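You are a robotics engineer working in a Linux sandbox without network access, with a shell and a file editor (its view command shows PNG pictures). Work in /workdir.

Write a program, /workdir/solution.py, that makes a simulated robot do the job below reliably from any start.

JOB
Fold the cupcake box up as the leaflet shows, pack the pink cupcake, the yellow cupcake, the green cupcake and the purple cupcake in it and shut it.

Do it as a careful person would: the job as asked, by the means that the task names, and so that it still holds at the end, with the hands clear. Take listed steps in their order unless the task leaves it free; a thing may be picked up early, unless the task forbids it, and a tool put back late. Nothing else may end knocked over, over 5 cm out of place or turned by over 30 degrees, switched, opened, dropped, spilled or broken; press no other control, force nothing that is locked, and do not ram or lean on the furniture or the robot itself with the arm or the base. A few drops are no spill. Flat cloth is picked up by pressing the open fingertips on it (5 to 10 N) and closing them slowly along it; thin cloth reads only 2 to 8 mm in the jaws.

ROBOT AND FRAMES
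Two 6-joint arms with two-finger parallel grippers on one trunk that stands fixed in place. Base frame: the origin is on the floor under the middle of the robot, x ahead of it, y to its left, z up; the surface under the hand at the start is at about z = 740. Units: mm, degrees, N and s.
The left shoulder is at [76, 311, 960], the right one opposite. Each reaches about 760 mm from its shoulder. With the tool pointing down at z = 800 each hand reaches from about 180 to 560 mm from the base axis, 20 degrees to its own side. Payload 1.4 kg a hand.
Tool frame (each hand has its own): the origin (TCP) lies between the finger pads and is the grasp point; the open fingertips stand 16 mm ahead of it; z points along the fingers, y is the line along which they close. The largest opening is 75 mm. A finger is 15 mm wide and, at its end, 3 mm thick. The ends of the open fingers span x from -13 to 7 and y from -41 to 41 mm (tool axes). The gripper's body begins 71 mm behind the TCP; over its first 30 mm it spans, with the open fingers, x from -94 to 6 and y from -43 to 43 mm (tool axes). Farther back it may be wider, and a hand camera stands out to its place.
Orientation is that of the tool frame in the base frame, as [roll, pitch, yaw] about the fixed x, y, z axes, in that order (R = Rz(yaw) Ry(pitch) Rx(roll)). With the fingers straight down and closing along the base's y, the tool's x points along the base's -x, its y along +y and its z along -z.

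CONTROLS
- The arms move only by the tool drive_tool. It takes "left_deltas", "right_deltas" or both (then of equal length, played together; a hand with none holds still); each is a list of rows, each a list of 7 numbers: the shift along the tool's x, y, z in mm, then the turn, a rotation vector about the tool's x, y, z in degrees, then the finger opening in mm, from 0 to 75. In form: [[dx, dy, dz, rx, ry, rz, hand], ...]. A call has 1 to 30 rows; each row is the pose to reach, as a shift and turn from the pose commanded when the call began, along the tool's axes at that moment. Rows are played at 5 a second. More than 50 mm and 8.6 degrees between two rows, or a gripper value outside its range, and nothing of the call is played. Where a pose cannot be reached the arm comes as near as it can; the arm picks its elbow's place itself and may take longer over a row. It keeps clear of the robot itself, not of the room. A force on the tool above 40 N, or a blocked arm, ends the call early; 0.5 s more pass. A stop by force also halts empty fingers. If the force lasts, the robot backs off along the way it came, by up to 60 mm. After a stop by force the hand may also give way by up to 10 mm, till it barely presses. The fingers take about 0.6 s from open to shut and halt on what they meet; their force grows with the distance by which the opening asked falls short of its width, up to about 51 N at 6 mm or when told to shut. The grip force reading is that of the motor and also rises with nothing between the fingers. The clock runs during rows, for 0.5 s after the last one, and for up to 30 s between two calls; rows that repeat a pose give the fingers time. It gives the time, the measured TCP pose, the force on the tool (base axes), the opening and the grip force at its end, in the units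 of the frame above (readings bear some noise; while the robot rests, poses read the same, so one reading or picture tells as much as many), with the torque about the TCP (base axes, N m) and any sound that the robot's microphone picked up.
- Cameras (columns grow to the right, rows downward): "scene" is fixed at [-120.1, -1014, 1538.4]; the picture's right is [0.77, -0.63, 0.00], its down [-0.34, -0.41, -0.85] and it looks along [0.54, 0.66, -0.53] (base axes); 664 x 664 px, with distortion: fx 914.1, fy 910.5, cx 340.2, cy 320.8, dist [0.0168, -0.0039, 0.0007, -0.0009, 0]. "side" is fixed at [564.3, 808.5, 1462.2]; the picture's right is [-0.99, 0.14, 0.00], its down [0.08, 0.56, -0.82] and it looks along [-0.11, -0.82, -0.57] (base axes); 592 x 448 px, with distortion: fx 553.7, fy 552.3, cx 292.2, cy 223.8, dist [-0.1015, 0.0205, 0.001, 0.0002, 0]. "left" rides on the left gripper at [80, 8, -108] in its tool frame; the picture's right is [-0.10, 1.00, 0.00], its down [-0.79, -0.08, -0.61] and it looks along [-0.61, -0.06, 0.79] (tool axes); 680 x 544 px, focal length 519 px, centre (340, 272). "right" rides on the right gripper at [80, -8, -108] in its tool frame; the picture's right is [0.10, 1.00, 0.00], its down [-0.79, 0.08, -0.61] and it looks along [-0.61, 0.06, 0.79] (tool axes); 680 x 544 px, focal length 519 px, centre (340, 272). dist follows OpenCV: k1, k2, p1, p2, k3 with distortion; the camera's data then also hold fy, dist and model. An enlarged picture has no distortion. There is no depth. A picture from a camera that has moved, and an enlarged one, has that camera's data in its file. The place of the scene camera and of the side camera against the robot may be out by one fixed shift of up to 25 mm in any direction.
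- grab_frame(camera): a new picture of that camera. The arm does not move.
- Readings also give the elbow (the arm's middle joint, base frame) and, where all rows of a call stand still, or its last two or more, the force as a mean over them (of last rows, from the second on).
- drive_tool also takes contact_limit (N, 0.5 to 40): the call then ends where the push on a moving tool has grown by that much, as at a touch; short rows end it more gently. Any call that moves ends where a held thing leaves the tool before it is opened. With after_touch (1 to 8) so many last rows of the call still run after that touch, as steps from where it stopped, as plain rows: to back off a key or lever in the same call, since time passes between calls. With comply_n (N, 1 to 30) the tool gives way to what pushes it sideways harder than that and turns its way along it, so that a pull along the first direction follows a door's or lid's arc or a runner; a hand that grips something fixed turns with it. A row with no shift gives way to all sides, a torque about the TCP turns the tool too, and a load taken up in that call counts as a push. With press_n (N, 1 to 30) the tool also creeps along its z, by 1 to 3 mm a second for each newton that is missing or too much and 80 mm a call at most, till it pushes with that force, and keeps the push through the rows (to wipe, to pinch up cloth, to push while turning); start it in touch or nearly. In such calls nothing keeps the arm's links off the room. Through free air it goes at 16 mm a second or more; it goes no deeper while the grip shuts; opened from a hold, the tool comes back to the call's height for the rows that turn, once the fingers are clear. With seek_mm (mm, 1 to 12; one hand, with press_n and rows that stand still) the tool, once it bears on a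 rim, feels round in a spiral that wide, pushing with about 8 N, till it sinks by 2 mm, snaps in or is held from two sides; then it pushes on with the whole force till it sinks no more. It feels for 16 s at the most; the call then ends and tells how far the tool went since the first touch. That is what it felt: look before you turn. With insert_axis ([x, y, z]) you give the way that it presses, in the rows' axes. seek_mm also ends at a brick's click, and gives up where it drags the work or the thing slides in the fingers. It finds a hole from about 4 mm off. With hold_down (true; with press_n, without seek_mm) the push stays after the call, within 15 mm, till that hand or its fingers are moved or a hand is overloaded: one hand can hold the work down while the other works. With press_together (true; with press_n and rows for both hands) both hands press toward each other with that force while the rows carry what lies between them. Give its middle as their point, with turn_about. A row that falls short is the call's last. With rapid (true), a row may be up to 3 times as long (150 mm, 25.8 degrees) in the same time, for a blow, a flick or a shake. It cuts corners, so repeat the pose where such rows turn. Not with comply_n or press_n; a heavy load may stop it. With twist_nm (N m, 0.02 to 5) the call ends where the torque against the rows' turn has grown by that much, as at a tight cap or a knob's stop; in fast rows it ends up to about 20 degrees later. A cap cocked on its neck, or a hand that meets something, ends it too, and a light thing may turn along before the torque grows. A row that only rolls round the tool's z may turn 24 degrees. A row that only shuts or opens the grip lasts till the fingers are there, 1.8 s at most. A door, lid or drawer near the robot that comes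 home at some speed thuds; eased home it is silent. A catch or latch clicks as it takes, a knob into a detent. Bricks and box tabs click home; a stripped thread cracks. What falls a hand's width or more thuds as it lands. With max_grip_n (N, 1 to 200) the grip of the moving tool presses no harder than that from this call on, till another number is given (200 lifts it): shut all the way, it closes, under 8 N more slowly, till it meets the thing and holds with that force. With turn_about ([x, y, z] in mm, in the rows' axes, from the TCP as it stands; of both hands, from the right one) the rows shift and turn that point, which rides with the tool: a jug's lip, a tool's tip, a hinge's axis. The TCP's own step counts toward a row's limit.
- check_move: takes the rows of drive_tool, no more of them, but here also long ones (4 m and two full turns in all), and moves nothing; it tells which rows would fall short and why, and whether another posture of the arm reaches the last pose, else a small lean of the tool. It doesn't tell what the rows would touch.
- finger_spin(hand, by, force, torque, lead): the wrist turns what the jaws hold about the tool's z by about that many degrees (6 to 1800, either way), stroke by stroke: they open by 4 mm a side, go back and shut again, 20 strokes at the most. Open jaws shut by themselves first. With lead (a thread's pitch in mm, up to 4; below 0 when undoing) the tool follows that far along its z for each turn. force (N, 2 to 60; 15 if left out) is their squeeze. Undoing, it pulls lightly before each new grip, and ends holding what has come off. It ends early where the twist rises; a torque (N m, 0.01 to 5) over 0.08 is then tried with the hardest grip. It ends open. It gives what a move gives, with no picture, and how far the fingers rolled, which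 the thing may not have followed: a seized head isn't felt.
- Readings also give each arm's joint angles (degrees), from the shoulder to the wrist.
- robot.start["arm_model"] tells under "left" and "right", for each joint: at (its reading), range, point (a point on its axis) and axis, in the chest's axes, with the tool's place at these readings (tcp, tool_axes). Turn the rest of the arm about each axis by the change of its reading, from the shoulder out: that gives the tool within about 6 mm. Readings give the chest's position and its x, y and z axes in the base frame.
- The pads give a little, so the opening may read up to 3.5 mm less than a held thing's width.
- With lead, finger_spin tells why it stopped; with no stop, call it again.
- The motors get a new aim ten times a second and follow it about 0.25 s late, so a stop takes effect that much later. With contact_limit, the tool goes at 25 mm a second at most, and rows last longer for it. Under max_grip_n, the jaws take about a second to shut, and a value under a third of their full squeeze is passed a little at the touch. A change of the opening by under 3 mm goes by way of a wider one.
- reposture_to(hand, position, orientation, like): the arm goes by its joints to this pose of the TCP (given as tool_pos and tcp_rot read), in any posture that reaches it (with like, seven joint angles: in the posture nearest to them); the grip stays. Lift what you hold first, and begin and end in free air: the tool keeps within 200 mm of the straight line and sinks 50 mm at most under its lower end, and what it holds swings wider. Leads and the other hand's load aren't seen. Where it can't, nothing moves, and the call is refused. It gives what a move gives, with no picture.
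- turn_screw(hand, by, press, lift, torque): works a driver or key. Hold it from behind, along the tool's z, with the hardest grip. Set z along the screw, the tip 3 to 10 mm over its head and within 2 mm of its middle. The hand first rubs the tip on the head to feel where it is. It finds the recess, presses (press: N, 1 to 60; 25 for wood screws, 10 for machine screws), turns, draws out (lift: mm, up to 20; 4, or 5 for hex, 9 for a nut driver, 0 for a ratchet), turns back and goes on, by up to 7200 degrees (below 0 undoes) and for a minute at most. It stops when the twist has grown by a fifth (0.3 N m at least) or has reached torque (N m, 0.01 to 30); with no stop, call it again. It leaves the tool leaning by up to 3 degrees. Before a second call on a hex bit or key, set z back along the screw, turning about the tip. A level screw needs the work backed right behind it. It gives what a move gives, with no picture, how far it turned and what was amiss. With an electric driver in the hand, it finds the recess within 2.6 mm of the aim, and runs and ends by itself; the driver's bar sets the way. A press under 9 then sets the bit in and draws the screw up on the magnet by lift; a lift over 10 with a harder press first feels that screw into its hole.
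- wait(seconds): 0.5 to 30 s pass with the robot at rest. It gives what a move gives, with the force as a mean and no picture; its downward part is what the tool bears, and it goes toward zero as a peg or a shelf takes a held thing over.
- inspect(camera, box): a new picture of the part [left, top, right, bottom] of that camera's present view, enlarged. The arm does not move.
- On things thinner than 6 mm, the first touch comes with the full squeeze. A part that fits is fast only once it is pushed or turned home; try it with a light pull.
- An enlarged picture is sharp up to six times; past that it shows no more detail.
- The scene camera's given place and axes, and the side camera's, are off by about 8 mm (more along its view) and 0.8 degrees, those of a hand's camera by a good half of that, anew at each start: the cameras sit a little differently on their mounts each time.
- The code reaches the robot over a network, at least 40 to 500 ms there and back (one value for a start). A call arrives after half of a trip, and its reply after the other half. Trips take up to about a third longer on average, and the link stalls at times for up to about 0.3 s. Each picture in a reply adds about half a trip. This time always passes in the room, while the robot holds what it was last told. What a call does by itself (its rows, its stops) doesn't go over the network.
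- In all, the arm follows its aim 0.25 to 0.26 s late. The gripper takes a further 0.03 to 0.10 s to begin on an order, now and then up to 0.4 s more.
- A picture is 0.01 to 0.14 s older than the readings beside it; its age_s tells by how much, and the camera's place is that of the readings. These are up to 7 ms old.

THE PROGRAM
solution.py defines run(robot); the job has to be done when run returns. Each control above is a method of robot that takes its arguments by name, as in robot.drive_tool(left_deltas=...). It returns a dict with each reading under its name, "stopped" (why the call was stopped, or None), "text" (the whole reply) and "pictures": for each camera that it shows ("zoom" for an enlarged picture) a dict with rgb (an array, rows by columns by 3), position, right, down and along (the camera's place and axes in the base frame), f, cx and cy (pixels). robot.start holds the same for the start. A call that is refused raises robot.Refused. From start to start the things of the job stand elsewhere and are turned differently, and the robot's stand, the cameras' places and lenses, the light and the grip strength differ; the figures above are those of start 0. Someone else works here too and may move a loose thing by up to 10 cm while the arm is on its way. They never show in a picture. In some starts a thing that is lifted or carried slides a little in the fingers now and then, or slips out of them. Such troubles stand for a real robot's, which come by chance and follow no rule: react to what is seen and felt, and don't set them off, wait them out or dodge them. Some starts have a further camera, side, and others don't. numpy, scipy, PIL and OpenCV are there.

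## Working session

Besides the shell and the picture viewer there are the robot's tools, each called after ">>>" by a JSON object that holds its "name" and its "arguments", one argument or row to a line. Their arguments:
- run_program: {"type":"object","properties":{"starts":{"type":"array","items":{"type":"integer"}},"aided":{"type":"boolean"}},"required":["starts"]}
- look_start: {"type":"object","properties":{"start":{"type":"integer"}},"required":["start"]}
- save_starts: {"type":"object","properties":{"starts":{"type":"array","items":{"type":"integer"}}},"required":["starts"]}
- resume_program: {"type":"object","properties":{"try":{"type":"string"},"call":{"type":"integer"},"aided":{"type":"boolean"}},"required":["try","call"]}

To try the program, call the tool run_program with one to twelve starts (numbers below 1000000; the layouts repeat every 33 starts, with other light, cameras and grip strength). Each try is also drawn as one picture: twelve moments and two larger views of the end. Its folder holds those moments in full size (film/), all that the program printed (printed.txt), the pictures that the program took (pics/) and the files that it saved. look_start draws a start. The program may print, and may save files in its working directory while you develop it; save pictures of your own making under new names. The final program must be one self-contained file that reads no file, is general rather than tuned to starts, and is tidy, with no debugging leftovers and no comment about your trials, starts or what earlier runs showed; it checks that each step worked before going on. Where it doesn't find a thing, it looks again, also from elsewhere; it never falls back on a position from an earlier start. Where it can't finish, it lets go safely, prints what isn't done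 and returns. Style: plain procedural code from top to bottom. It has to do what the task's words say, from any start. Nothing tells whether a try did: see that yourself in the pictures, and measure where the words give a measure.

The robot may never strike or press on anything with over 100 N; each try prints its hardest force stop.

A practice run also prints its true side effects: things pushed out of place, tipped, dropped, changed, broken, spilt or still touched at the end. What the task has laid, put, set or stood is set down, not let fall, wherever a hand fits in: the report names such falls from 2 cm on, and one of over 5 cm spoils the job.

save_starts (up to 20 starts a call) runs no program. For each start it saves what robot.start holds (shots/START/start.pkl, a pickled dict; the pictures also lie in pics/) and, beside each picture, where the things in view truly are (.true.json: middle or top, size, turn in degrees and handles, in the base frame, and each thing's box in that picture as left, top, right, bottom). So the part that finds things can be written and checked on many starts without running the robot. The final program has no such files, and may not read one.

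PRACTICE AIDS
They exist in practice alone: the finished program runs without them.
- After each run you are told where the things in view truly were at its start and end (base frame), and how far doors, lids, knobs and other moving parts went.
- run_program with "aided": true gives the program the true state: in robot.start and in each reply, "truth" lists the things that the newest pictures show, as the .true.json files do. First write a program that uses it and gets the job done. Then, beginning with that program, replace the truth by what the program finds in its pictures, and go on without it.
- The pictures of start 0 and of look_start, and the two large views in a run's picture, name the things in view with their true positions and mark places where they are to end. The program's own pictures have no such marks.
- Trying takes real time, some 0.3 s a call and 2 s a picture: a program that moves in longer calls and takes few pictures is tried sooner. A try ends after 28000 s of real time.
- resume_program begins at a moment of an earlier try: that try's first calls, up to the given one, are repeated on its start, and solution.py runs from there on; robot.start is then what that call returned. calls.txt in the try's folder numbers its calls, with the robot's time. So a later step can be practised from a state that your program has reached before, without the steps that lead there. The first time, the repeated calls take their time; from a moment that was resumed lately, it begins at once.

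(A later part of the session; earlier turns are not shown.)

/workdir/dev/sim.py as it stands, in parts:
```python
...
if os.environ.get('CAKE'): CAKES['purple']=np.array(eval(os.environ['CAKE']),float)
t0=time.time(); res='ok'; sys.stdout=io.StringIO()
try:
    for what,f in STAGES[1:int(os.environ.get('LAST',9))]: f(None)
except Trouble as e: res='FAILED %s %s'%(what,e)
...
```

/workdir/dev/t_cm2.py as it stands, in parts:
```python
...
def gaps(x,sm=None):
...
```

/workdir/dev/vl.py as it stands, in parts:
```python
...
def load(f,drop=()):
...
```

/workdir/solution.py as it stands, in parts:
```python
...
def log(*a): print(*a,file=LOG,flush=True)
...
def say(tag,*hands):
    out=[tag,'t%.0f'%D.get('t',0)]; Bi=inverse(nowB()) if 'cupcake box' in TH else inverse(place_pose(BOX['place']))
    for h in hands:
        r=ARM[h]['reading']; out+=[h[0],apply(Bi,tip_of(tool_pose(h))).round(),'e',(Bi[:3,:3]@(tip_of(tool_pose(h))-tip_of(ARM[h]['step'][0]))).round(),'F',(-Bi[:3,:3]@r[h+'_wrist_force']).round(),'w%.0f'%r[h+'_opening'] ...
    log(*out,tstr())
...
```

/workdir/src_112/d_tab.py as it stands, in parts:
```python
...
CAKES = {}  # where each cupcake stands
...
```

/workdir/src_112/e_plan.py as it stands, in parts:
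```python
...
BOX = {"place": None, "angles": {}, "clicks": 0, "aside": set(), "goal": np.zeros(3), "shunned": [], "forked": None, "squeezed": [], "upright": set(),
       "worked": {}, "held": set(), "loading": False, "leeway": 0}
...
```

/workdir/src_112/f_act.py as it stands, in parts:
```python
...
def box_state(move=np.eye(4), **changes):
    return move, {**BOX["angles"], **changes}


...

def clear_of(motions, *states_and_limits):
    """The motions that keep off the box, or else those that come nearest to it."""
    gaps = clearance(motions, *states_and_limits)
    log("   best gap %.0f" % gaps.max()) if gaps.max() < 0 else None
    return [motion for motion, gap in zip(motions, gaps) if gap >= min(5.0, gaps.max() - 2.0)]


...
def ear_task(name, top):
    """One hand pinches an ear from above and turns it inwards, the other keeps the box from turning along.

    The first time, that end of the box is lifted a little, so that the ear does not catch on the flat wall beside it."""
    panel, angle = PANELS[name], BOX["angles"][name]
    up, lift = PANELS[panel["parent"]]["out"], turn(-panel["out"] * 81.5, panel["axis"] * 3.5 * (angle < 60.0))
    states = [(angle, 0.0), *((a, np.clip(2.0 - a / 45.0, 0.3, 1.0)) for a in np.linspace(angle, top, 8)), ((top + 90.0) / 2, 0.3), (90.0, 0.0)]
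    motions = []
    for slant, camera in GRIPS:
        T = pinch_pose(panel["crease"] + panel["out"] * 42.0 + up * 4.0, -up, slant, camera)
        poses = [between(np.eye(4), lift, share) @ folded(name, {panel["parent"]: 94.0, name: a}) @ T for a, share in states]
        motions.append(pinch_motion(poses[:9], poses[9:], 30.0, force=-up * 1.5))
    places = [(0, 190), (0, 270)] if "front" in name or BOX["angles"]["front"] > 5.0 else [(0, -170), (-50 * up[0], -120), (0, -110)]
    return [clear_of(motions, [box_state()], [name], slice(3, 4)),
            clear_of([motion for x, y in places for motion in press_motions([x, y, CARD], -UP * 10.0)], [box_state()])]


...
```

```bash
cd /workdir && export OMP_NUM_THREADS=1 OPENBLAS_NUM_THREADS=1; grep -n "clear_of(" src/*.py | cut -c1-170; python - <<'E'
p='src/f_act.py'; s=open(p).read()
s=s.replace('''def clear_of(motions, *states_and_limits):''','''def clear_of(motions, *states_and_limits, least=5.0):''')
s=s.replace("if gap >= min(5.0, gaps.max() - 2.0)]","if gap >= min(least, gaps.max() - 2.0)]")
s=s.replace("return [clear_of(motions, [box_state()], [name], slice(3, 4)),\n            clear_of([motion for x, y in places","return [clear_of(motions, [box_state()], [name], slice(3, 4), least=5.0 - 2.5 * BOX[\"leeway\"]),\n            clear_of([motion for x, y in places")
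open(p,'w').write(s)
p='dev/sim.py'; s=open(p).read()
s=s.replace("t0=time.time(); res='ok'","first=1\nif os.environ.get('FROM'):\n    n,first=map(int,os.environ['FROM'].split(',')); d=pickle.load(open('/workdir/runs/%s/look%03d.pkl'%(run,n),'rb')); BOX.update(d['BOX']); CAKES.update(d['CAKES']); BOX['leeway']=0; BOX['shunned']=[]\nt0=time.time(); res='ok'").replace("STAGES[1:int","STAGES[first:int")
open(p,'w').write(s)
E
diff -r src src_112; ./mk.sh dev/e19.py >/dev/null 2>&1; (FROM=34,3 timeout 250 python dev/sim.py 112_start118 1 &  timeout 250 python dev/sim.py 112_start118 2; wait)
```

```text
src/f_act.py:39:def clear_of(motions, *states_and_limits):
src/f_act.py:101:    return [clear_of(motions, [box_state(**{name: 0.0})])]
src/f_act.py:152:            clear_of([motion for x, y in places for motion in press_motions([x, y, CARD], -UP * 18.0, 0.35)], [box_state()])]
src/f_act.py:187:    return [clear_of(motions, [box_state(**flat, **{name: 0.0})])]
src/f_act.py:228:        motions += clear_of([wall_motion(wall, along, grip, moves, angles, undo, force) for along in alongs for grip in GRIPS],
src/f_act.py:253:            for above, press, _, _, leave in clear_of(press_motions(point, -UP * 7.0, leans=(16, 32)), [box_state()]):
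src/f_act.py:270:    return clear_of([motion for point in points for motion in press_motions(point, -UP * 17.0 - panel["out"] * sideways, 0.35)],
src/f_act.py:319:    return [clear_of(motions, [box_state()], [name], slice(3, 4)),
src/f_act.py:320:            clear_of([motion for x, y in places for motion in press_motions([x, y, CARD], -UP * 10.0)], [box_state()])]
src/f_act.py:330:    return [motions, clear_of([motion for x in (-25, 25) for motion in press_motions([x, -10.0, CARD], -UP * 14.0, 0.35)], [box_state()])]
src/f_act.py:361:            clear_of(holds, [box_state(back=90.0, lid=12.0)])]
diff -r src/f_act.py src_112/f_act.py
39c39
< def clear_of(motions, *states_and_limits, least=5.0):
---
> def clear_of(motions, *states_and_limits):
43c43
<     return [motion for motion, gap in zip(motions, gaps) if gap >= min(least, gaps.max() - 2.0)]
---
>     return [motion for motion, gap in zip(motions, gaps) if gap >= min(5.0, gaps.max() - 2.0)]
319c319
<     return [clear_of(motions, [box_state()], [name], slice(3, 4), least=5.0 - 2.5 * BOX["leeway"]),
---
>     return [clear_of(motions, [box_state()], [name], slice(3, 4)),
112_start118 1 ok rows 4054 carries 19 cpu 66 
     leeway 1 @ear_task ('left front ear', 155.0) 
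     leeway 1 @ear_task ('left back ear', 155.0) 
     leeway 1 @tilt_task ('left wing', 55.0)
112_start118 2 ok rows 6900 carries 31 cpu 112 
     leeway 2 @fold_task ('left side', 104.0) 
     leeway 1 @squeeze_task ('right side', 155.0) 
     leeway 1 @squeeze_task ('right side', 172.0) 
     leeway 1 @ear_task ('left back ear', 155.0) 
     leeway 1 @tilt_task ('right wing', 55.0)
```

```bash
cd /workdir && rm -rf src_113 && cp -r src src_113 && python final.py && wc -l solution.py && python -c "
import ast,sys
s=open('solution.py').read(); ast.parse(s)
import re
for w in ('log(','say(','open(','pickle','truth','D.get','D[','import '):
    print(w,[l.strip()[:80] for l in s.splitlines() if re.search(r'(?<![A-Za-z_.])'+re.escape(w),l)][:8])
" && sed -n 1,40p solution.py && tail -42 solution.py
```

```text
undefined set()
unused set()
lines 2434 longest 165 over 140: 19
2434 solution.py
log( ["CAST = {}  # each camera's colour cast, in log(R/B) and log(R/G), as the grey ta"]
say( []
open( []
pickle []
truth []
D.get []
D[ ['size = max(max(np.linalg.norm(D[:3, 3]) / 42.0, np.linalg.norm(rot_vector(D[:3, ', 'options = {**options, hand + "_deltas": [[*D[:3, 3].tolist(), *rot_vector(D[:3, ']
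import  ['import math', 'import re', 'import cv2', 'import numpy as np', 'from scipy import ndimage', 'from scipy.optimize import least_squares', 'from scipy.sparse.csgraph import dijkstra', 'from scipy.spatial.distance import cdist']
"""Folds the cupcake box, packs the four cupcakes in it and shuts it.

The flat blank serves to calibrate the arms and the cameras. After that a jointed model of the box is fitted to the pictures
after every step, and the next step is chosen from how the panels stand. Units are mm, degrees, N and s.
"""
import math
import re

import cv2
import numpy as np
from scipy import ndimage
from scipy.optimize import least_squares
from scipy.sparse.csgraph import dijkstra
from scipy.spatial.distance import cdist
from scipy.spatial.transform import Rotation

TABLE_Z = 740.0
X, Y, UP = np.eye(3)
SIDE = {"left": 1.0, "right": -1.0}
OTHER = {"left": "right", "right": "left"}


# ---------------------------------------------------------------- poses

def unit(v):
    v = np.asarray(v, float)
    return v / np.linalg.norm(v)


def rot(vector):
    """Rotation matrix of a rotation vector given in degrees."""
    return cv2.Rodrigues(np.radians(np.asarray(vector, float)))[0]


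def rot_vector(R):
    return np.degrees(Rotation.from_matrix(R).as_rotvec())


def pose(R, p):
    T = np.zeros(np.shape(R)[:-2] + (4, 4))
        except Trouble as trouble:
            print("While looking,", trouble)
    views = [grab(robot, camera) if camera in ARM else enlarge(robot, camera, surroundings(margin)) for camera in CAMERAS]
    return [view for view in views if view is not None]


def look(robot):
    """Finds where the box is and how its panels stand. While that is in doubt, the hands look again from elsewhere.

    Deep shadow lowers the quality of a true fit, so less is asked of it with each look."""
    views, target, shunned, margin = [], None, [], 50.0
    for least in np.maximum(0.66 - 0.03 * np.arange(9), 0.54):
        views += box_views(robot, target, shunned, margin)
        quality, place, angles, unsure = best_fit(views)
        strayed = way_length(place, BOX["place"]) > 60.0
        if quality > 0.5:
            BOX["place"] = place
        if quality < least:
            shunned = [view["C"][:3, 3] for view in views if view["camera"] in ARM] if margin > 50.0 else []
            views, margin = [], 250.0
            doubt_all()
        elif strayed or margin > 50.0:
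            views, margin, BOX["angles"] = [], 50.0, angles
        elif unsure and len(views) < 3 * len(CAMERAS):
            shunned = [view["C"][:3, 3] for view in views if view["camera"] in ARM]
            target = apply(place_pose(place), box_points(angles, unsure).mean(0))
        else:
            BOX["angles"], BOX["worked"] = angles, {}
            return
    raise Trouble("the box is not to be seen")


def run(robot):
    start_arms(robot)
    for i, (_, stage) in enumerate(STAGES):
        try:
            stage(robot)
        except Exception as trouble:
            print("Stopped because %s. Not done: %s." % (trouble, "; ".join(what for what, _ in STAGES[i:])))
            give_up(robot)
            return
    print("The box is folded, packed and shut.")
```

>>> {"name": "run_program", "arguments": {
  "starts": [132,136,138,141,142,144,147,148,149,151]
}}

```text
start 132: the program ran to its end; ended at 2273 s after 860 calls; force stops 0; side effects: none; picture: runs/113_start132/film.png
truly, at the start (base frame, mm): cupcake box middle [473.0, -168.0, 741.0], turned -163.0 degrees; pink cupcake middle [511.0, 173.0, 761.0], turned -126.0 degrees; cupcake box inside top [473.0, -170.0, 743.0], turned -163.0 degrees; yellow cupcake middle [498.0, 83.0, 761.0], turned -34.0 degrees; green cupcake middle [591.0, 31.0, 761.0], turned -16.0 degrees; purple cupcake middle [621.0, 151.0, 761.0], turned -171.0 degrees; cupcake box right front ear middle [343.0, -94.0, 741.0], turned to -0.0 degrees (shut 90.0, open 0.0); cupcake box right side middle [374.0, -198.0, 741.0], turned to -0.0 degrees (shut 90.0, open 0.0); cupcake box front wall middle [442.0, -64.0, 741.0], turned to -0.0 degrees (shut 90.0, open 0.0); cupcake box wall top middle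 [433.0, -36.0, 741.0], turned to -0.0 degrees (shut 90.0, open 0.0); cupcake box inner wall middle [425.0, -8.0, 741.0], turned to -0.0 degrees (shut 90.0, open 0.0); cupcake box right back ear middle [405.0, -301.0, 741.0], turned to 0.0 degrees (shut 90.0, open 0.0); cupcake box back wall middle [504.0, -272.0, 741.0], turned to -0.0 degrees (shut 90.0, open 0.0); cupcake box left front ear middle [541.0, -36.0, 741.0], turned to -0.0 degrees (shut 90.0, open 0.0); cupcake box left side middle [572.0, -139.0, 741.0], turned to -0.0 degrees (shut 90.0, open 0.0); cupcake box right lid wing middle [445.0, -400.0, 741.0], turned to 0.0 degrees (shut 90.0, open 0.0)
truly, at the end (base frame, mm): cupcake box middle [489.0, 0.0, 741.0], turned 165.0 degrees; pink cupcake middle [511.0, -48.0, 764.0], turned -135.0 degrees; cupcake box inside top [489.0, -2.0, 743.0], turned 165.0 degrees; yellow cupcake middle [449.0, -34.0, 764.0], turned 176.0 degrees; green cupcake middle [530.0, 14.0, 764.0], turned 44.0 degrees; purple cupcake middle [466.0, 33.0, 764.0], turned -112.0 degrees; cupcake box right front ear middle [464.0, 87.0, 767.0], turned to 89.6 degrees (shut 90.0, open 0.0); cupcake box wall top middle [509.0, 76.0, 795.0], turned to 89.0 degrees (shut 90.0, open 0.0); cupcake box right back ear middle [425.0, -65.0, 767.0], turned to 89.5 degrees (shut 90.0, open 0.0); cupcake box front wall middle [510.0, 79.0, 768.0], turned to 89.5 degrees (shut 90.0, open 0.0); cupcake box right side middle [416.0, 19.0, 768.0], turned to 91.4 degrees (shut 90.0, open 0.0); cupcake box inner wall middle [508.0, 72.0, 768.0], turned to 90.2 degrees (shut 90.0, open 0.0)
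truly, parts that move: cupcake box right front ear turns from 90 (shut) to 0 (open) degrees: -0 at the start, -39.4 to 153.3 on the way, 89.6 at the end; cupcake box right side turns from 90 (shut) to 0 (open) degrees: -0 at the start, -0 to 151.5 on the way, 91.4 at the end; cupcake box front wall turns from 90 (shut) to 0 (open) degrees: -0 at the start, -2.3 to 90.5 on the way, 89.5 at the end; cupcake box wall top turns from 90 (shut) to 0 (open) degrees: -0 at the start, -0.2 to 98.1 on the way, 89 at the end; cupcake box inner wall turns from 90 (shut) to 0 (open) degrees: -0 at the start, -0.1 to 108.4 on the way, 90.2 at the end; cupcake box right back ear turns from 90 (shut) to 0 (open) degrees: 0 at the start, -39.8 to 150.9 on the way, 89.5 at the end; cupcake box back wall turns from 90 (shut) to 0 (open) degrees: -0 at the start, -1.7 to 90.5 on the way, 87.8 at the end; cupcake box left front ear turns from 90 (shut) to 0 (open) degrees: -0 at the start, -37 to 152.2 on the way, 89.6 at the end
The box is folded, packed and shut.

start 136: the program ran to its end; ended at 2163 s after 842 calls; force stops 0; side effects: none; picture: runs/113_start136/film.png
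truly, at the start (base frame, mm): cupcake box middle [532.0, -214.0, 741.0], turned 167.0 degrees; pink cupcake middle [487.0, 117.0, 761.0], turned 62.0 degrees; cupcake box inside top [532.0, -215.0, 743.0], turned 167.0 degrees; yellow cupcake middle [640.0, 244.0, 761.0], turned 156.0 degrees; green cupcake middle [624.0, 85.0, 761.0], turned 104.0 degrees; purple cupcake middle [463.0, 33.0, 761.0], turned 130.0 degrees; cupcake box right side middle [432.0, -191.0, 741.0], turned to -0.0 degrees (shut 90.0, open 0.0); cupcake box right front ear middle [455.0, -86.0, 741.0], turned to -0.0 degrees (shut 90.0, open 0.0); cupcake box right back ear middle [408.0, -296.0, 741.0], turned to 0.0 degrees (shut 90.0, open 0.0); cupcake box front wall middle [556.0, -108.0, 741.0], turned to -0.0 degrees (shut 90.0, open 0.0); cupcake box back wall middle [509.0, -319.0, 741.0], turned to -0.0 degrees (shut 90.0, open 0.0); cupcake box wall top middle [563.0, -79.0, 741.0], turned to -0.0 degrees (shut 90.0, open 0.0); cupcake box right lid wing middle [395.0, -403.0, 741.0], turned to 0.0 degrees (shut 90.0, open 0.0); cupcake box inner wall middle [569.0, -50.0, 741.0], turned to -0.0 degrees (shut 90.0, open 0.0); cupcake box lid middle [486.0, -420.0, 741.0], turned to -0.0 degrees (shut 90.0, open 0.0); cupcake box left side middle [633.0, -236.0, 741.0], turned to -0.0 degrees (shut 90.0, open 0.0)
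truly, at the end (base frame, mm): cupcake box middle [493.0, 122.0, 741.0], turned 166.0 degrees; pink cupcake middle [516.0, 75.0, 764.0], turned -69.0 degrees; cupcake box inside top [492.0, 120.0, 743.0], turned 166.0 degrees; yellow cupcake middle [454.0, 99.0, 764.0], turned 125.0 degrees; green cupcake middle [537.0, 140.0, 764.0], turned 115.0 degrees; purple cupcake middle [475.0, 156.0, 764.0], turned 130.0 degrees; cupcake box right front ear middle [467.0, 210.0, 767.0], turned to 89.6 degrees (shut 90.0, open 0.0); cupcake box wall top middle [512.0, 198.0, 795.0], turned to 88.4 degrees (shut 90.0, open 0.0); cupcake box right side middle [419.0, 141.0, 768.0], turned to 91.4 degrees (shut 90.0, open 0.0); cupcake box right lid wing middle [424.0, 135.0, 771.0], turned to 97.3 degrees (shut 90.0, open 0.0); cupcake box front wall middle [513.0, 201.0, 768.0], turned to 89.5 degrees (shut 90.0, open 0.0); cupcake box inner wall middle [511.0, 195.0, 769.0], turned to 90.9 degrees (shut 90.0, open 0.0); cupcake box lid flap middle [510.0, 190.0, 766.0], turned to 85.1 degrees (shut 90.0, open 0.0); cupcake box lid middle [491.0, 115.0, 791.0], turned to 94.7 degrees (shut 90.0, open 0.0); cupcake box left front ear middle [557.0, 187.0, 767.0], turned to 89.6 degrees (shut 90.0, open 0.0)
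truly, parts that move: cupcake box right side turns from 90 (shut) to 0 (open) degrees: -0 at the start, -0.1 to 150.4 on the way, 91.4 at the end; cupcake box right front ear turns from 90 (shut) to 0 (open) degrees: -0 at the start, -35.5 to 153 on the way, 89.6 at the end; cupcake box right back ear turns from 90 (shut) to 0 (open) degrees: 0 at the start, -36 to 150.9 on the way, 89.5 at the end; cupcake box front wall turns from 90 (shut) to 0 (open) degrees: -0 at the start, -3.7 to 90.5 on the way, 89.5 at the end; cupcake box back wall turns from 90 (shut) to 0 (open) degrees: -0 at the start, -1.3 to 90.5 on the way, 87.8 at the end; cupcake box wall top turns from 90 (shut) to 0 (open) degrees: -0 at the start, -0.2 to 98 on the way, 88.4 at the end; cupcake box right lid wing turns from 90 (shut) to 0 (open) degrees: 0 at the start, -0.1 to 163.7 on the way, 97.3 at the end; cupcake box inner wall turns from 90 (shut) to 0 (open) degrees: -0 at the start, -0 to 110.4 on the way, 90.9 at the end
The box is folded, packed and shut.

start 138: the program ran to its end; ended at 2190 s after 869 calls; force stops 0; side effects: none; picture: runs/113_start138/film.png
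truly, at the start (base frame, mm): cupcake box middle [556.0, -204.0, 741.0], turned 59.0 degrees; pink cupcake middle [592.0, 140.0, 761.0], turned 111.0 degrees; cupcake box inside top [554.0, -203.0, 743.0], turned 59.0 degrees; yellow cupcake middle [487.0, 340.0, 761.0], turned 70.0 degrees; green cupcake middle [442.0, 246.0, 761.0], turned 100.0 degrees; purple cupcake middle [644.0, 219.0, 761.0], turned 30.0 degrees; cupcake box left lid wing middle [324.0, -174.0, 741.0], turned to 0.0 degrees (shut 90.0, open 0.0); cupcake box lid middle [374.0, -96.0, 741.0], turned to -0.0 degrees (shut 90.0, open 0.0); cupcake box left back ear middle [410.0, -238.0, 741.0], turned to 0.0 degrees (shut 90.0, open 0.0); cupcake box back wall middle [463.0, -149.0, 741.0], turned to -0.0 degrees (shut 90.0, open 0.0); cupcake box lid flap middle [290.0, -46.0, 741.0], turned to -0.0 degrees (shut 90.0, open 0.0); cupcake box right lid wing middle [419.0, -15.0, 741.0], turned to 0.0 degrees (shut 90.0, open 0.0); cupcake box right back ear middle [516.0, -61.0, 741.0], turned to 0.0 degrees (shut 90.0, open 0.0); cupcake box left side middle [503.0, -293.0, 741.0], turned to -0.0 degrees (shut 90.0, open 0.0); cupcake box right side middle [608.0, -116.0, 741.0], turned to -0.0 degrees (shut 90.0, open 0.0); cupcake box left front ear middle [595.0, -348.0, 741.0], turned to -0.0 degrees (shut 90.0, open 0.0)
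truly, at the end (base frame, mm): cupcake box middle [438.0, -49.0, 741.0], turned 179.0 degrees; pink cupcake middle [483.0, -91.0, 764.0], turned 60.0 degrees; cupcake box inside top [438.0, -50.0, 743.0], turned 179.0 degrees; yellow cupcake middle [408.0, -91.0, 764.0], turned -29.0 degrees; green cupcake middle [477.0, -21.0, 764.0], turned 149.0 degrees; purple cupcake middle [413.0, -19.0, 764.0], turned -39.0 degrees; cupcake box right back ear middle [390.0, -126.0, 767.0], turned to 89.5 degrees (shut 90.0, open 0.0); cupcake box back wall middle [436.0, -131.0, 768.0], turned to 87.8 degrees (shut 90.0, open 0.0); cupcake box right lid wing middle [367.0, -52.0, 771.0], turned to 92.9 degrees (shut 90.0, open 0.0); cupcake box lid middle [437.0, -56.0, 791.0], turned to 94.7 degrees (shut 90.0, open 0.0); cupcake box wall top middle [439.0, 30.0, 795.0], turned to 88.0 degrees (shut 90.0, open 0.0); cupcake box right side middle [362.0, -47.0, 768.0], turned to 91.2 degrees (shut 90.0, open 0.0); cupcake box right front ear middle [393.0, 31.0, 767.0], turned to 89.6 degrees (shut 90.0, open 0.0); cupcake box front wall middle [439.0, 33.0, 768.0], turned to 89.5 degrees (shut 90.0, open 0.0); cupcake box inner wall middle [439.0, 26.0, 769.0], turned to 91.3 degrees (shut 90.0, open 0.0); cupcake box lid flap middle [439.0, 22.0, 766.0], turned to 85.1 degrees (shut 90.0, open 0.0)
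truly, parts that move: cupcake box left lid wing turns from 90 (shut) to 0 (open) degrees: 0 at the start, -0.1 to 160.9 on the way, 94.2 at the end; cupcake box lid turns from 90 (shut) to 0 (open) degrees: -0 at the start, -1.5 to 94.7 on the way, 94.7 at the end; cupcake box left back ear turns from 90 (shut) to 0 (open) degrees: 0 at the start, -41.9 to 152.8 on the way, 89.5 at the end; cupcake box back wall turns from 90 (shut) to 0 (open) degrees: -0 at the start, -3 to 90.5 on the way, 87.8 at the end; cupcake box lid flap turns from 90 (shut) to 0 (open) degrees: -0 at the start, -0.1 to 120.4 on the way, 85.1 at the end; cupcake box right lid wing turns from 90 (shut) to 0 (open) degrees: 0 at the start, -0.1 to 156.7 on the way, 92.9 at the end; cupcake box right back ear turns from 90 (shut) to 0 (open) degrees: 0 at the start, -34.9 to 150.2 on the way, 89.5 at the end; cupcake box left side turns from 90 (shut) to 0 (open) degrees: -0 at the start, -0.1 to 152 on the way, 91.4 at the end
The box is folded, packed and shut.

start 141: the program ran to its end; ended at 2462 s after 912 calls; force stops 0; side effects: none; picture: runs/113_start141/film.png
truly, at the start (base frame, mm): cupcake box middle [437.0, -223.0, 741.0], turned 178.0 degrees; pink cupcake middle [456.0, 33.0, 761.0], turned 3.0 degrees; cupcake box inside top [437.0, -225.0, 743.0], turned 178.0 degrees; yellow cupcake middle [350.0, 187.0, 761.0], turned -129.0 degrees; green cupcake middle [349.0, 94.0, 761.0], turned 133.0 degrees; purple cupcake middle [472.0, 194.0, 761.0], turned 162.0 degrees; cupcake box right front ear middle [337.0, -113.0, 741.0], turned to -0.0 degrees (shut 90.0, open 0.0); cupcake box right side middle [334.0, -220.0, 741.0], turned to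 -0.0 degrees (shut 90.0, open 0.0); cupcake box front wall middle [440.0, -115.0, 741.0], turned to -0.0 degrees (shut 90.0, open 0.0); cupcake box wall top middle [441.0, -85.0, 741.0], turned to -0.0 degrees (shut 90.0, open 0.0); cupcake box right back ear middle [331.0, -328.0, 741.0], turned to 0.0 degrees (shut 90.0, open 0.0); cupcake box inner wall middle [442.0, -56.0, 741.0], turned to -0.0 degrees (shut 90.0, open 0.0); cupcake box back wall middle [434.0, -331.0, 741.0], turned to -0.0 degrees (shut 90.0, open 0.0); cupcake box left front ear middle [543.0, -118.0, 741.0], turned to -0.0 degrees (shut 90.0, open 0.0); cupcake box left side middle [540.0, -226.0, 741.0], turned to -0.0 degrees (shut 90.0, open 0.0); cupcake box right lid wing middle [339.0, -435.0, 741.0], turned to 0.0 degrees (shut 90.0, open 0.0)
truly, at the end (base frame, mm): cupcake box middle [370.0, 116.0, 741.0], turned -179.0 degrees; pink cupcake middle [401.0, 77.0, 764.0], turned -116.0 degrees; cupcake box inside top [370.0, 114.0, 743.0], turned -179.0 degrees; yellow cupcake middle [341.0, 79.0, 764.0], turned -99.0 degrees; green cupcake middle [399.0, 141.0, 764.0], turned 13.0 degrees; purple cupcake middle [338.0, 142.0, 764.0], turned -119.0 degrees; cupcake box wall top middle [368.0, 194.0, 795.0], turned to 89.8 degrees (shut 90.0, open 0.0); cupcake box front wall middle [368.0, 198.0, 768.0], turned to 89.5 degrees (shut 90.0, open 0.0); cupcake box inner wall middle [368.0, 191.0, 768.0], turned to 89.5 degrees (shut 90.0, open 0.0); cupcake box lid flap middle [368.0, 186.0, 766.0], turned to 85.2 degrees (shut 90.0, open 0.0); cupcake box right side middle [294.0, 115.0, 768.0], turned to 91.4 degrees (shut 90.0, open 0.0); cupcake box right lid wing middle [300.0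, 110.0, 771.0], turned to 96.2 degrees (shut 90.0, open 0.0); cupcake box lid middle [370.0, 109.0, 791.0], turned to 94.6 degrees (shut 90.0, open 0.0); cupcake box right back ear middle [324.0, 37.0, 767.0], turned to 89.5 degrees (shut 90.0, open 0.0); cupcake box back wall middle [371.0, 33.0, 768.0], turned to 87.8 degrees (shut 90.0, open 0.0); cupcake box left back ear middle [418.0, 38.0, 767.0], turned to 89.5 degrees (shut 90.0, open 0.0)
truly, parts that move: cupcake box right front ear turns from 90 (shut) to 0 (open) degrees: -0 at the start, -49.9 to 152 on the way, 89.6 at the end; cupcake box right side turns from 90 (shut) to 0 (open) degrees: -0 at the start, -0 to 154.6 on the way, 91.4 at the end; cupcake box front wall turns from 90 (shut) to 0 (open) degrees: -0 at the start, -2.2 to 90.5 on the way, 89.5 at the end; cupcake box wall top turns from 90 (shut) to 0 (open) degrees: -0 at the start, -0.3 to 97.9 on the way, 89.8 at the end; cupcake box right back ear turns from 90 (shut) to 0 (open) degrees: 0 at the start, -50.3 to 149.7 on the way, 89.5 at the end; cupcake box inner wall turns from 90 (shut) to 0 (open) degrees: -0 at the start, -0.1 to 111 on the way, 89.5 at the end; cupcake box back wall turns from 90 (shut) to 0 (open) degrees: -0 at the start, -0 to 90.5 on the way, 87.8 at the end; cupcake box left front ear turns from 90 (shut) to 0 (open) degrees: -0 at the start, -52.1 to 152.3 on the way, 89.6 at the end
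The box is folded, packed and shut.

start 142: the program ran to its end; ended at 2361 s after 882 calls; force stops 0; side effects: none; picture: runs/113_start142/film.png
truly, at the start (base frame, mm): cupcake box middle [413.0, -6.0, 741.0], turned 173.0 degrees; pink cupcake middle [633.0, 80.0, 761.0], turned -125.0 degrees; cupcake box inside top [413.0, -8.0, 743.0], turned 173.0 degrees; yellow cupcake middle [400.0, 282.0, 761.0], turned 117.0 degrees; green cupcake middle [640.0, 235.0, 761.0], turned -166.0 degrees; purple cupcake middle [444.0, 352.0, 761.0], turned 5.0 degrees; cupcake box lid flap middle [373.0, -313.0, 741.0], turned to 0.0 degrees (shut 90.0, open 0.0); cupcake box inner wall middle [435.0, 160.0, 741.0], turned to -0.0 degrees (shut 90.0, open 0.0); cupcake box right front ear middle [325.0, 114.0, 741.0], turned to -0.0 degrees (shut 90.0, open 0.0); cupcake box wall top middle [431.0, 131.0, 741.0], turned to -0.0 degrees (shut 90.0, open 0.0); cupcake box lid middle [385.0, -215.0, 741.0], turned to -0.0 degrees (shut 90.0, open 0.0); cupcake box left lid wing middle [477.0, -231.0, 741.0], turned to 0.0 degrees (shut 90.0, open 0.0); cupcake box front wall middle [427.0, 101.0, 741.0], turned to -0.0 degrees (shut 90.0, open 0.0); cupcake box right lid wing middle [293.0, -207.0, 741.0], turned to 0.0 degrees (shut 90.0, open 0.0); cupcake box left front ear middle [529.0, 87.0, 741.0], turned to -0.0 degrees (shut 90.0, open 0.0); cupcake box right side middle [311.0, 7.0, 741.0], turned to -0.0 degrees (shut 90.0, open 0.0)
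truly, at the end (base frame, mm): cupcake box middle [457.0, -54.0, 741.0], turned 151.0 degrees; pink cupcake middle [463.0, -100.0, 764.0], turned -154.0 degrees; cupcake box inside top [456.0, -55.0, 743.0], turned 151.0 degrees; yellow cupcake middle [411.0, -70.0, 764.0], turned 171.0 degrees; green cupcake middle [495.0, -45.0, 764.0], turned -144.0 degrees; purple cupcake middle [442.0, -13.0, 764.0], turned -61.0 degrees; cupcake box back wall middle [416.0, -126.0, 768.0], turned to 87.8 degrees (shut 90.0, open 0.0); cupcake box right back ear middle [378.0, -99.0, 767.0], turned to 89.5 degrees (shut 90.0, open 0.0); cupcake box left back ear middle [459.0, -145.0, 767.0], turned to 89.5 degrees (shut 90.0, open 0.0); cupcake box lid middle [453.0, -60.0, 791.0], turned to 94.7 degrees (shut 90.0, open 0.0); cupcake box right lid wing middle [393.0, -23.0, 771.0], turned to 95.5 degrees (shut 90.0, open 0.0); cupcake box left lid wing middle [516.0, -92.0, 771.0], turned to 94.7 degrees (shut 90.0, open 0.0); cupcake box right side middle [391.0, -17.0, 768.0], turned to 91.4 degrees (shut 90.0, open 0.0); cupcake box left side middle [523.0, -91.0, 768.0], turned to 91.4 degrees (shut 90.0, open 0.0)
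truly, parts that move: cupcake box lid flap turns from 90 (shut) to 0 (open) degrees: 0 at the start, 0 to 120.8 on the way, 85.1 at the end; cupcake box inner wall turns from 90 (shut) to 0 (open) degrees: -0 at the start, -0.1 to 106.5 on the way, 88.1 at the end; cupcake box right front ear turns from 90 (shut) to 0 (open) degrees: -0 at the start, -33.6 to 152.9 on the way, 89.6 at the end; cupcake box wall top turns from 90 (shut) to 0 (open) degrees: -0 at the start, -0.2 to 97.8 on the way, 91.1 at the end; cupcake box lid turns from 90 (shut) to 0 (open) degrees: -0 at the start, -2 to 94.7 on the way, 94.7 at the end; cupcake box left lid wing turns from 90 (shut) to 0 (open) degrees: 0 at the start, -0.1 to 159.6 on the way, 94.7 at the end; cupcake box front wall turns from 90 (shut) to 0 (open) degrees: -0 at the start, -3.6 to 90.5 on the way, 89.5 at the end; cupcake box right lid wing turns from 90 (shut) to 0 (open) degrees: 0 at the start, 0 to 160.8 on the way, 95.5 at the end
While looking round, an arm was held up: it fell short
While looking round, an arm was held up: it fell short
While looking round, an arm was held up: it fell short
The box is folded, packed and shut.

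start 144: the program ran to its end; ended at 2773 s after 981 calls; force stops 0; side effects: none; picture: runs/113_start144/film.png
truly, at the start (base frame, mm): cupcake box middle [460.0, -31.0, 741.0], turned -169.0 degrees; pink cupcake middle [489.0, 248.0, 761.0], turned -169.0 degrees; cupcake box inside top [460.0, -33.0, 743.0], turned -169.0 degrees; yellow cupcake middle [649.0, 124.0, 761.0], turned 170.0 degrees; green cupcake middle [346.0, 222.0, 761.0], turned 104.0 degrees; purple cupcake middle [311.0, 138.0, 761.0], turned -167.0 degrees; cupcake box right side middle [359.0, -50.0, 741.0], turned to -0.0 degrees (shut 90.0, open 0.0); cupcake box right back ear middle [379.0, -156.0, 741.0], turned to 0.0 degrees (shut 90.0, open 0.0); cupcake box right front ear middle [339.0, 55.0, 741.0], turned to -0.0 degrees (shut 90.0, open 0.0); cupcake box back wall middle [480.0, -137.0, 741.0], turned to -0.0 degrees (shut 90.0, open 0.0); cupcake box front wall middle [440.0, 75.0, 741.0], turned to -0.0 degrees (shut 90.0, open 0.0); cupcake box right lid wing middle [409.0, -259.0, 741.0], turned to 0.0 degrees (shut 90.0, open 0.0); cupcake box wall top middle [434.0, 105.0, 741.0], turned to -0.0 degrees (shut 90.0, open 0.0); cupcake box inner wall middle [428.0, 134.0, 741.0], turned to -0.0 degrees (shut 90.0, open 0.0); cupcake box lid middle [500.0, -238.0, 741.0], turned to 0.0 degrees (shut 90.0, open 0.0); cupcake box left side middle [561.0, -12.0, 741.0], turned to -0.0 degrees (shut 90.0, open 0.0)
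truly, at the end (base frame, mm): cupcake box middle [442.0, -33.0, 741.0], turned 167.0 degrees; pink cupcake middle [465.0, -76.0, 764.0], turned 161.0 degrees; cupcake box inside top [442.0, -34.0, 743.0], turned 167.0 degrees; yellow cupcake middle [401.0, -59.0, 764.0], turned 110.0 degrees; green cupcake middle [485.0, -12.0, 764.0], turned 63.0 degrees; purple cupcake middle [417.0, 5.0, 764.0], turned -167.0 degrees; cupcake box back wall middle [424.0, -113.0, 768.0], turned to 87.7 degrees (shut 90.0, open 0.0); cupcake box right back ear middle [379.0, -99.0, 767.0], turned to 89.5 degrees (shut 90.0, open 0.0); cupcake box left back ear middle [470.0, -120.0, 767.0], turned to 89.5 degrees (shut 90.0, open 0.0); cupcake box lid middle [441.0, -40.0, 792.0], turned to 93.8 degrees (shut 90.0, open 0.0); cupcake box right lid wing middle [373.0, -21.0, 772.0], turned to 95.4 degrees (shut 90.0, open 0.0); cupcake box right side middle [368.0, -16.0, 768.0], turned to 91.4 degrees (shut 90.0, open 0.0); cupcake box left lid wing middle [509.0, -53.0, 772.0], turned to 95.4 degrees (shut 90.0, open 0.0); cupcake box left side middle [516.0, -50.0, 768.0], turned to 91.4 degrees (shut 90.0, open 0.0); cupcake box right front ear middle [414.0, 54.0, 767.0], turned to 89.6 degrees (shut 90.0, open 0.0); cupcake box wall top middle [460.0, 44.0, 795.0], turned to 87.4 degrees (shut 90.0, open 0.0)
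truly, parts that move: cupcake box right side turns from 90 (shut) to 0 (open) degrees: -0 at the start, -0.1 to 153.5 on the way, 91.4 at the end; cupcake box right back ear turns from 90 (shut) to 0 (open) degrees: 0 at the start, -47 to 151.8 on the way, 89.5 at the end; cupcake box right front ear turns from 90 (shut) to 0 (open) degrees: -0 at the start, -46.6 to 152.1 on the way, 89.6 at the end; cupcake box back wall turns from 90 (shut) to 0 (open) degrees: -0 at the start, -0 to 90.5 on the way, 87.7 at the end; cupcake box front wall turns from 90 (shut) to 0 (open) degrees: -0 at the start, -1 to 90.2 on the way, 89.5 at the end; cupcake box right lid wing turns from 90 (shut) to 0 (open) degrees: 0 at the start, -0.1 to 161 on the way, 95.4 at the end; cupcake box wall top turns from 90 (shut) to 0 (open) degrees: -0 at the start, -0.2 to 97.7 on the way, 87.4 at the end; cupcake box inner wall turns from 90 (shut) to 0 (open) degrees: -0 at the start, -0.2 to 110.1 on the way, 91.8 at the end
The box is folded, packed and shut.

start 147: the program ran to its end; ended at 2544 s after 873 calls; force stops 0; side effects: none; picture: runs/113_start147/film.png
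truly, at the start (base frame, mm): cupcake box middle [426.0, -211.0, 741.0], turned -171.0 degrees; pink cupcake middle [546.0, 260.0, 761.0], turned 121.0 degrees; cupcake box inside top [426.0, -213.0, 743.0], turned -171.0 degrees; yellow cupcake middle [504.0, 112.0, 761.0], turned -150.0 degrees; green cupcake middle [577.0, -22.0, 761.0], turned 153.0 degrees; purple cupcake middle [585.0, 97.0, 761.0], turned -127.0 degrees; cupcake box right front ear middle [307.0, -122.0, 741.0], turned to -0.0 degrees (shut 90.0, open 0.0); cupcake box front wall middle [408.0, -104.0, 741.0], turned to -0.0 degrees (shut 90.0, open 0.0); cupcake box right side middle [324.0, -228.0, 741.0], turned to -0.0 degrees (shut 90.0, open 0.0); cupcake box wall top middle [404.0, -75.0, 741.0], turned to -0.0 degrees (shut 90.0, open 0.0); cupcake box inner wall middle [399.0, -46.0, 741.0], turned to 0.0 degrees (shut 90.0, open 0.0); cupcake box left front ear middle [510.0, -89.0, 741.0], turned to -0.0 degrees (shut 90.0, open 0.0); cupcake box right back ear middle [341.0, -334.0, 741.0], turned to 0.0 degrees (shut 90.0, open 0.0); cupcake box left side middle [528.0, -195.0, 741.0], turned to -0.0 degrees (shut 90.0, open 0.0); cupcake box back wall middle [443.0, -318.0, 741.0], turned to -0.0 degrees (shut 90.0, open 0.0); cupcake box left back ear middle [545.0, -301.0, 741.0], turned to 0.0 degrees (shut 90.0, open 0.0)
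truly, at the end (base frame, mm): cupcake box middle [447.0, -6.0, 741.0], turned 153.0 degrees; pink cupcake middle [457.0, -50.0, 764.0], turned 68.0 degrees; cupcake box inside top [446.0, -8.0, 743.0], turned 153.0 degrees; yellow cupcake middle [406.0, -18.0, 764.0], turned -146.0 degrees; green cupcake middle [492.0, 9.0, 764.0], turned -163.0 degrees; purple cupcake middle [435.0, 39.0, 764.0], turned -93.0 degrees; cupcake box back wall middle [409.0, -80.0, 768.0], turned to 87.8 degrees (shut 90.0, open 0.0); cupcake box left back ear middle [453.0, -97.0, 767.0], turned to 89.5 degrees (shut 90.0, open 0.0); cupcake box right front ear middle [441.0, 85.0, 767.0], turned to 89.6 degrees (shut 90.0, open 0.0); cupcake box right back ear middle [370.0, -55.0, 767.0], turned to 89.5 degrees (shut 90.0, open 0.0); cupcake box wall top middle [483.0, 64.0, 795.0], turned to 87.0 degrees (shut 90.0, open 0.0); cupcake box lid middle [444.0, -12.0, 791.0], turned to 94.7 degrees (shut 90.0, open 0.0); cupcake box front wall middle [484.0, 67.0, 768.0], turned to 89.5 degrees (shut 90.0, open 0.0); cupcake box right side middle [379.0, 28.0, 768.0], turned to 91.4 degrees (shut 90.0, open 0.0); cupcake box inner wall middle [481.0, 60.0, 769.0], turned to 92.2 degrees (shut 90.0, open 0.0); cupcake box right lid wing middle [382.0, 22.0, 771.0], turned to 93.6 degrees (shut 90.0, open 0.0)
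truly, parts that move: cupcake box right front ear turns from 90 (shut) to 0 (open) degrees: -0 at the start, -37 to 150.6 on the way, 89.6 at the end; cupcake box front wall turns from 90 (shut) to 0 (open) degrees: -0 at the start, -3.6 to 90.1 on the way, 89.5 at the end; cupcake box right side turns from 90 (shut) to 0 (open) degrees: -0 at the start, -0.1 to 150.8 on the way, 91.4 at the end; cupcake box wall top turns from 90 (shut) to 0 (open) degrees: -0 at the start, -0.2 to 97.4 on the way, 87 at the end; cupcake box inner wall turns from 90 (shut) to 0 (open) degrees: 0 at the start, 0 to 109.3 on the way, 92.2 at the end; cupcake box left front ear turns from 90 (shut) to 0 (open) degrees: -0 at the start, -39 to 152.9 on the way, 89.6 at the end; cupcake box right back ear turns from 90 (shut) to 0 (open) degrees: 0 at the start, -37.4 to 148.4 on the way, 89.5 at the end; cupcake box left side turns from 90 (shut) to 0 (open) degrees: -0 at the start, -0.1 to 151.1 on the way, 91.3 at the end
The box is folded, packed and shut.

start 148: the program ran to its end; ended at 2526 s after 1025 calls; force stops 0; side effects: none; picture: runs/113_start148/film.png
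truly, at the start (base frame, mm): cupcake box middle [340.0, -202.0, 741.0], turned -57.0 degrees; pink cupcake middle [680.0, 144.0, 761.0], turned 165.0 degrees; cupcake box inside top [341.0, -201.0, 743.0], turned -57.0 degrees; yellow cupcake middle [366.0, 39.0, 761.0], turned 138.0 degrees; green cupcake middle [558.0, 85.0, 761.0], turned -34.0 degrees; purple cupcake middle [708.0, 2.0, 761.0], turned 148.0 degrees; cupcake box left side middle [283.0, -116.0, 741.0], turned to -0.0 degrees (shut 90.0, open 0.0); cupcake box front wall middle [250.0, -261.0, 741.0], turned to -0.0 degrees (shut 90.0, open 0.0); cupcake box left front ear middle [194.0, -175.0, 741.0], turned to -0.0 degrees (shut 90.0, open 0.0); cupcake box wall top middle [225.0, -278.0, 741.0], turned to -0.0 degrees (shut 90.0, open 0.0); cupcake box back wall middle [430.0, -142.0, 741.0], turned to -0.0 degrees (shut 90.0, open 0.0); cupcake box left back ear middle [373.0, -56.0, 741.0], turned to 0.0 degrees (shut 90.0, open 0.0); cupcake box inner wall middle [200.0, -294.0, 741.0], turned to -0.0 degrees (shut 90.0, open 0.0); cupcake box right side middle [397.0, -288.0, 741.0], turned to -0.0 degrees (shut 90.0, open 0.0); cupcake box right front ear middle [307.0, -347.0, 741.0], turned to -0.0 degrees (shut 90.0, open 0.0); cupcake box right back ear middle [487.0, -228.0, 741.0], turned to 0.0 degrees (shut 90.0, open 0.0)
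truly, at the end (base frame, mm): cupcake box middle [372.0, -34.0, 741.0], turned -165.0 degrees; pink cupcake middle [411.0, -65.0, 764.0], turned 93.0 degrees; cupcake box inside top [372.0, -36.0, 743.0], turned -165.0 degrees; yellow cupcake middle [354.0, -76.0, 764.0], turned -155.0 degrees; green cupcake middle [395.0, 0.0, 764.0], turned 76.0 degrees; purple cupcake middle [338.0, -16.0, 764.0], turned -11.0 degrees; cupcake box right back ear middle [347.0, -122.0, 767.0], turned to 89.5 degrees (shut 90.0, open 0.0); cupcake box back wall middle [393.0, -114.0, 768.0], turned to 87.7 degrees (shut 90.0, open 0.0); cupcake box right lid wing middle [305.0, -56.0, 773.0], turned to 95.0 degrees (shut 90.0, open 0.0); cupcake box lid middle [374.0, -41.0, 794.0], turned to 92.8 degrees (shut 90.0, open 0.0); cupcake box left back ear middle [437.0, -99.0, 767.0], turned to 89.5 degrees (shut 90.0, open 0.0); cupcake box right side middle [299.0, -54.0, 768.0], turned to 91.3 degrees (shut 90.0, open 0.0); leaflet middle [500.0, -518.0, 873.0], turned -131.0 degrees; cupcake box wall top middle [352.0, 42.0, 795.0], turned to 90.1 degrees (shut 90.0, open 0.0); cupcake box front wall middle [351.0, 45.0, 768.0], turned to 89.5 degrees (shut 90.0, open 0.0); cupcake box inner wall middle [353.0, 38.0, 768.0], turned to 89.2 degrees (shut 90.0, open 0.0)
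truly, parts that move: cupcake box left side turns from 90 (shut) to 0 (open) degrees: -0 at the start, -0 to 148.3 on the way, 91.4 at the end; cupcake box front wall turns from 90 (shut) to 0 (open) degrees: -0 at the start, -1.6 to 90 on the way, 89.5 at the end; cupcake box left front ear turns from 90 (shut) to 0 (open) degrees: -0 at the start, -27.8 to 151.9 on the way, 89.6 at the end; cupcake box wall top turns from 90 (shut) to 0 (open) degrees: -0 at the start, -0.2 to 97.6 on the way, 90.1 at the end; cupcake box back wall turns from 90 (shut) to 0 (open) degrees: -0 at the start, -1.4 to 90.5 on the way, 87.7 at the end; cupcake box left back ear turns from 90 (shut) to 0 (open) degrees: 0 at the start, -28 to 148.3 on the way, 89.5 at the end; cupcake box inner wall turns from 90 (shut) to 0 (open) degrees: -0 at the start, -0.2 to 107.9 on the way, 89.2 at the end; cupcake box right side turns from 90 (shut) to 0 (open) degrees: -0 at the start, -0 to 149 on the way, 91.3 at the end
The box is folded, packed and shut.

start 149: the program ran to its end; ended at 2387 s after 912 calls; force stops 0; side effects: none; picture: runs/113_start149/film.png
truly, at the start (base frame, mm): cupcake box middle [514.0, -206.0, 741.0], turned 180.0 degrees; pink cupcake middle [394.0, 130.0, 761.0], turned -137.0 degrees; cupcake box inside top [514.0, -207.0, 743.0], turned 180.0 degrees; yellow cupcake middle [497.0, 181.0, 761.0], turned 14.0 degrees; green cupcake middle [556.0, 54.0, 761.0], turned 51.0 degrees; purple cupcake middle [664.0, 95.0, 761.0], turned 141.0 degrees; cupcake box right front ear middle [412.0, -97.0, 741.0], turned to -0.0 degrees (shut 90.0, open 0.0); cupcake box right side middle [411.0, -205.0, 741.0], turned to -0.0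 degrees (shut 90.0, open 0.0); cupcake box front wall middle [515.0, -97.0, 741.0], turned to -0.0 degrees (shut 90.0, open 0.0); cupcake box wall top middle [515.0, -68.0, 741.0], turned to -0.0 degrees (shut 90.0, open 0.0); cupcake box right back ear middle [411.0, -312.0, 741.0], turned to 0.0 degrees (shut 90.0, open 0.0); cupcake box inner wall middle [516.0, -38.0, 741.0], turned to -0.0 degrees (shut 90.0, open 0.0); cupcake box back wall middle [514.0, -314.0, 741.0], turned to -0.0 degrees (shut 90.0, open 0.0); cupcake box left front ear middle [618.0, -99.0, 741.0], turned to -0.0 degrees (shut 90.0, open 0.0); cupcake box right lid wing middle [420.0, -420.0, 741.0], turned to 0.0 degrees (shut 90.0, open 0.0); cupcake box left side middle [618.0, -207.0, 741.0], turned to -0.0 degrees (shut 90.0, open 0.0)
truly, at the end (base frame, mm): cupcake box middle [455.0, -31.0, 741.0], turned 167.0 degrees; pink cupcake middle [481.0, -76.0, 764.0], turned 166.0 degrees; cupcake box inside top [455.0, -33.0, 743.0], turned 167.0 degrees; yellow cupcake middle [420.0, -57.0, 764.0], turned 55.0 degrees; green cupcake middle [492.0, -7.0, 764.0], turned -37.0 degrees; cupcake box wall top middle [473.0, 45.0, 795.0], turned to 88.1 degrees (shut 90.0, open 0.0); cupcake box right back ear middle [393.0, -98.0, 767.0], turned to 89.5 degrees (shut 90.0, open 0.0); cupcake box front wall middle [474.0, 48.0, 768.0], turned to 89.5 degrees (shut 90.0, open 0.0); cupcake box back wall middle [437.0, -112.0, 768.0], turned to 87.8 degrees (shut 90.0, open 0.0); cupcake box inner wall middle [472.0, 41.0, 769.0], turned to 91.2 degrees (shut 90.0, open 0.0); cupcake box lid flap middle [471.0, 37.0, 766.0], turned to 85.1 degrees (shut 90.0, open 0.0); cupcake box left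 back ear middle [484.0, -118.0, 767.0], turned to 89.5 degrees (shut 90.0, open 0.0); cupcake box right side middle [381.0, -15.0, 768.0], turned to 91.4 degrees (shut 90.0, open 0.0); cupcake box right lid wing middle [386.0, -20.0, 771.0], turned to 94.6 degrees (shut 90.0, open 0.0); cupcake box lid middle [454.0, -38.0, 791.0], turned to 94.7 degrees (shut 90.0, open 0.0)
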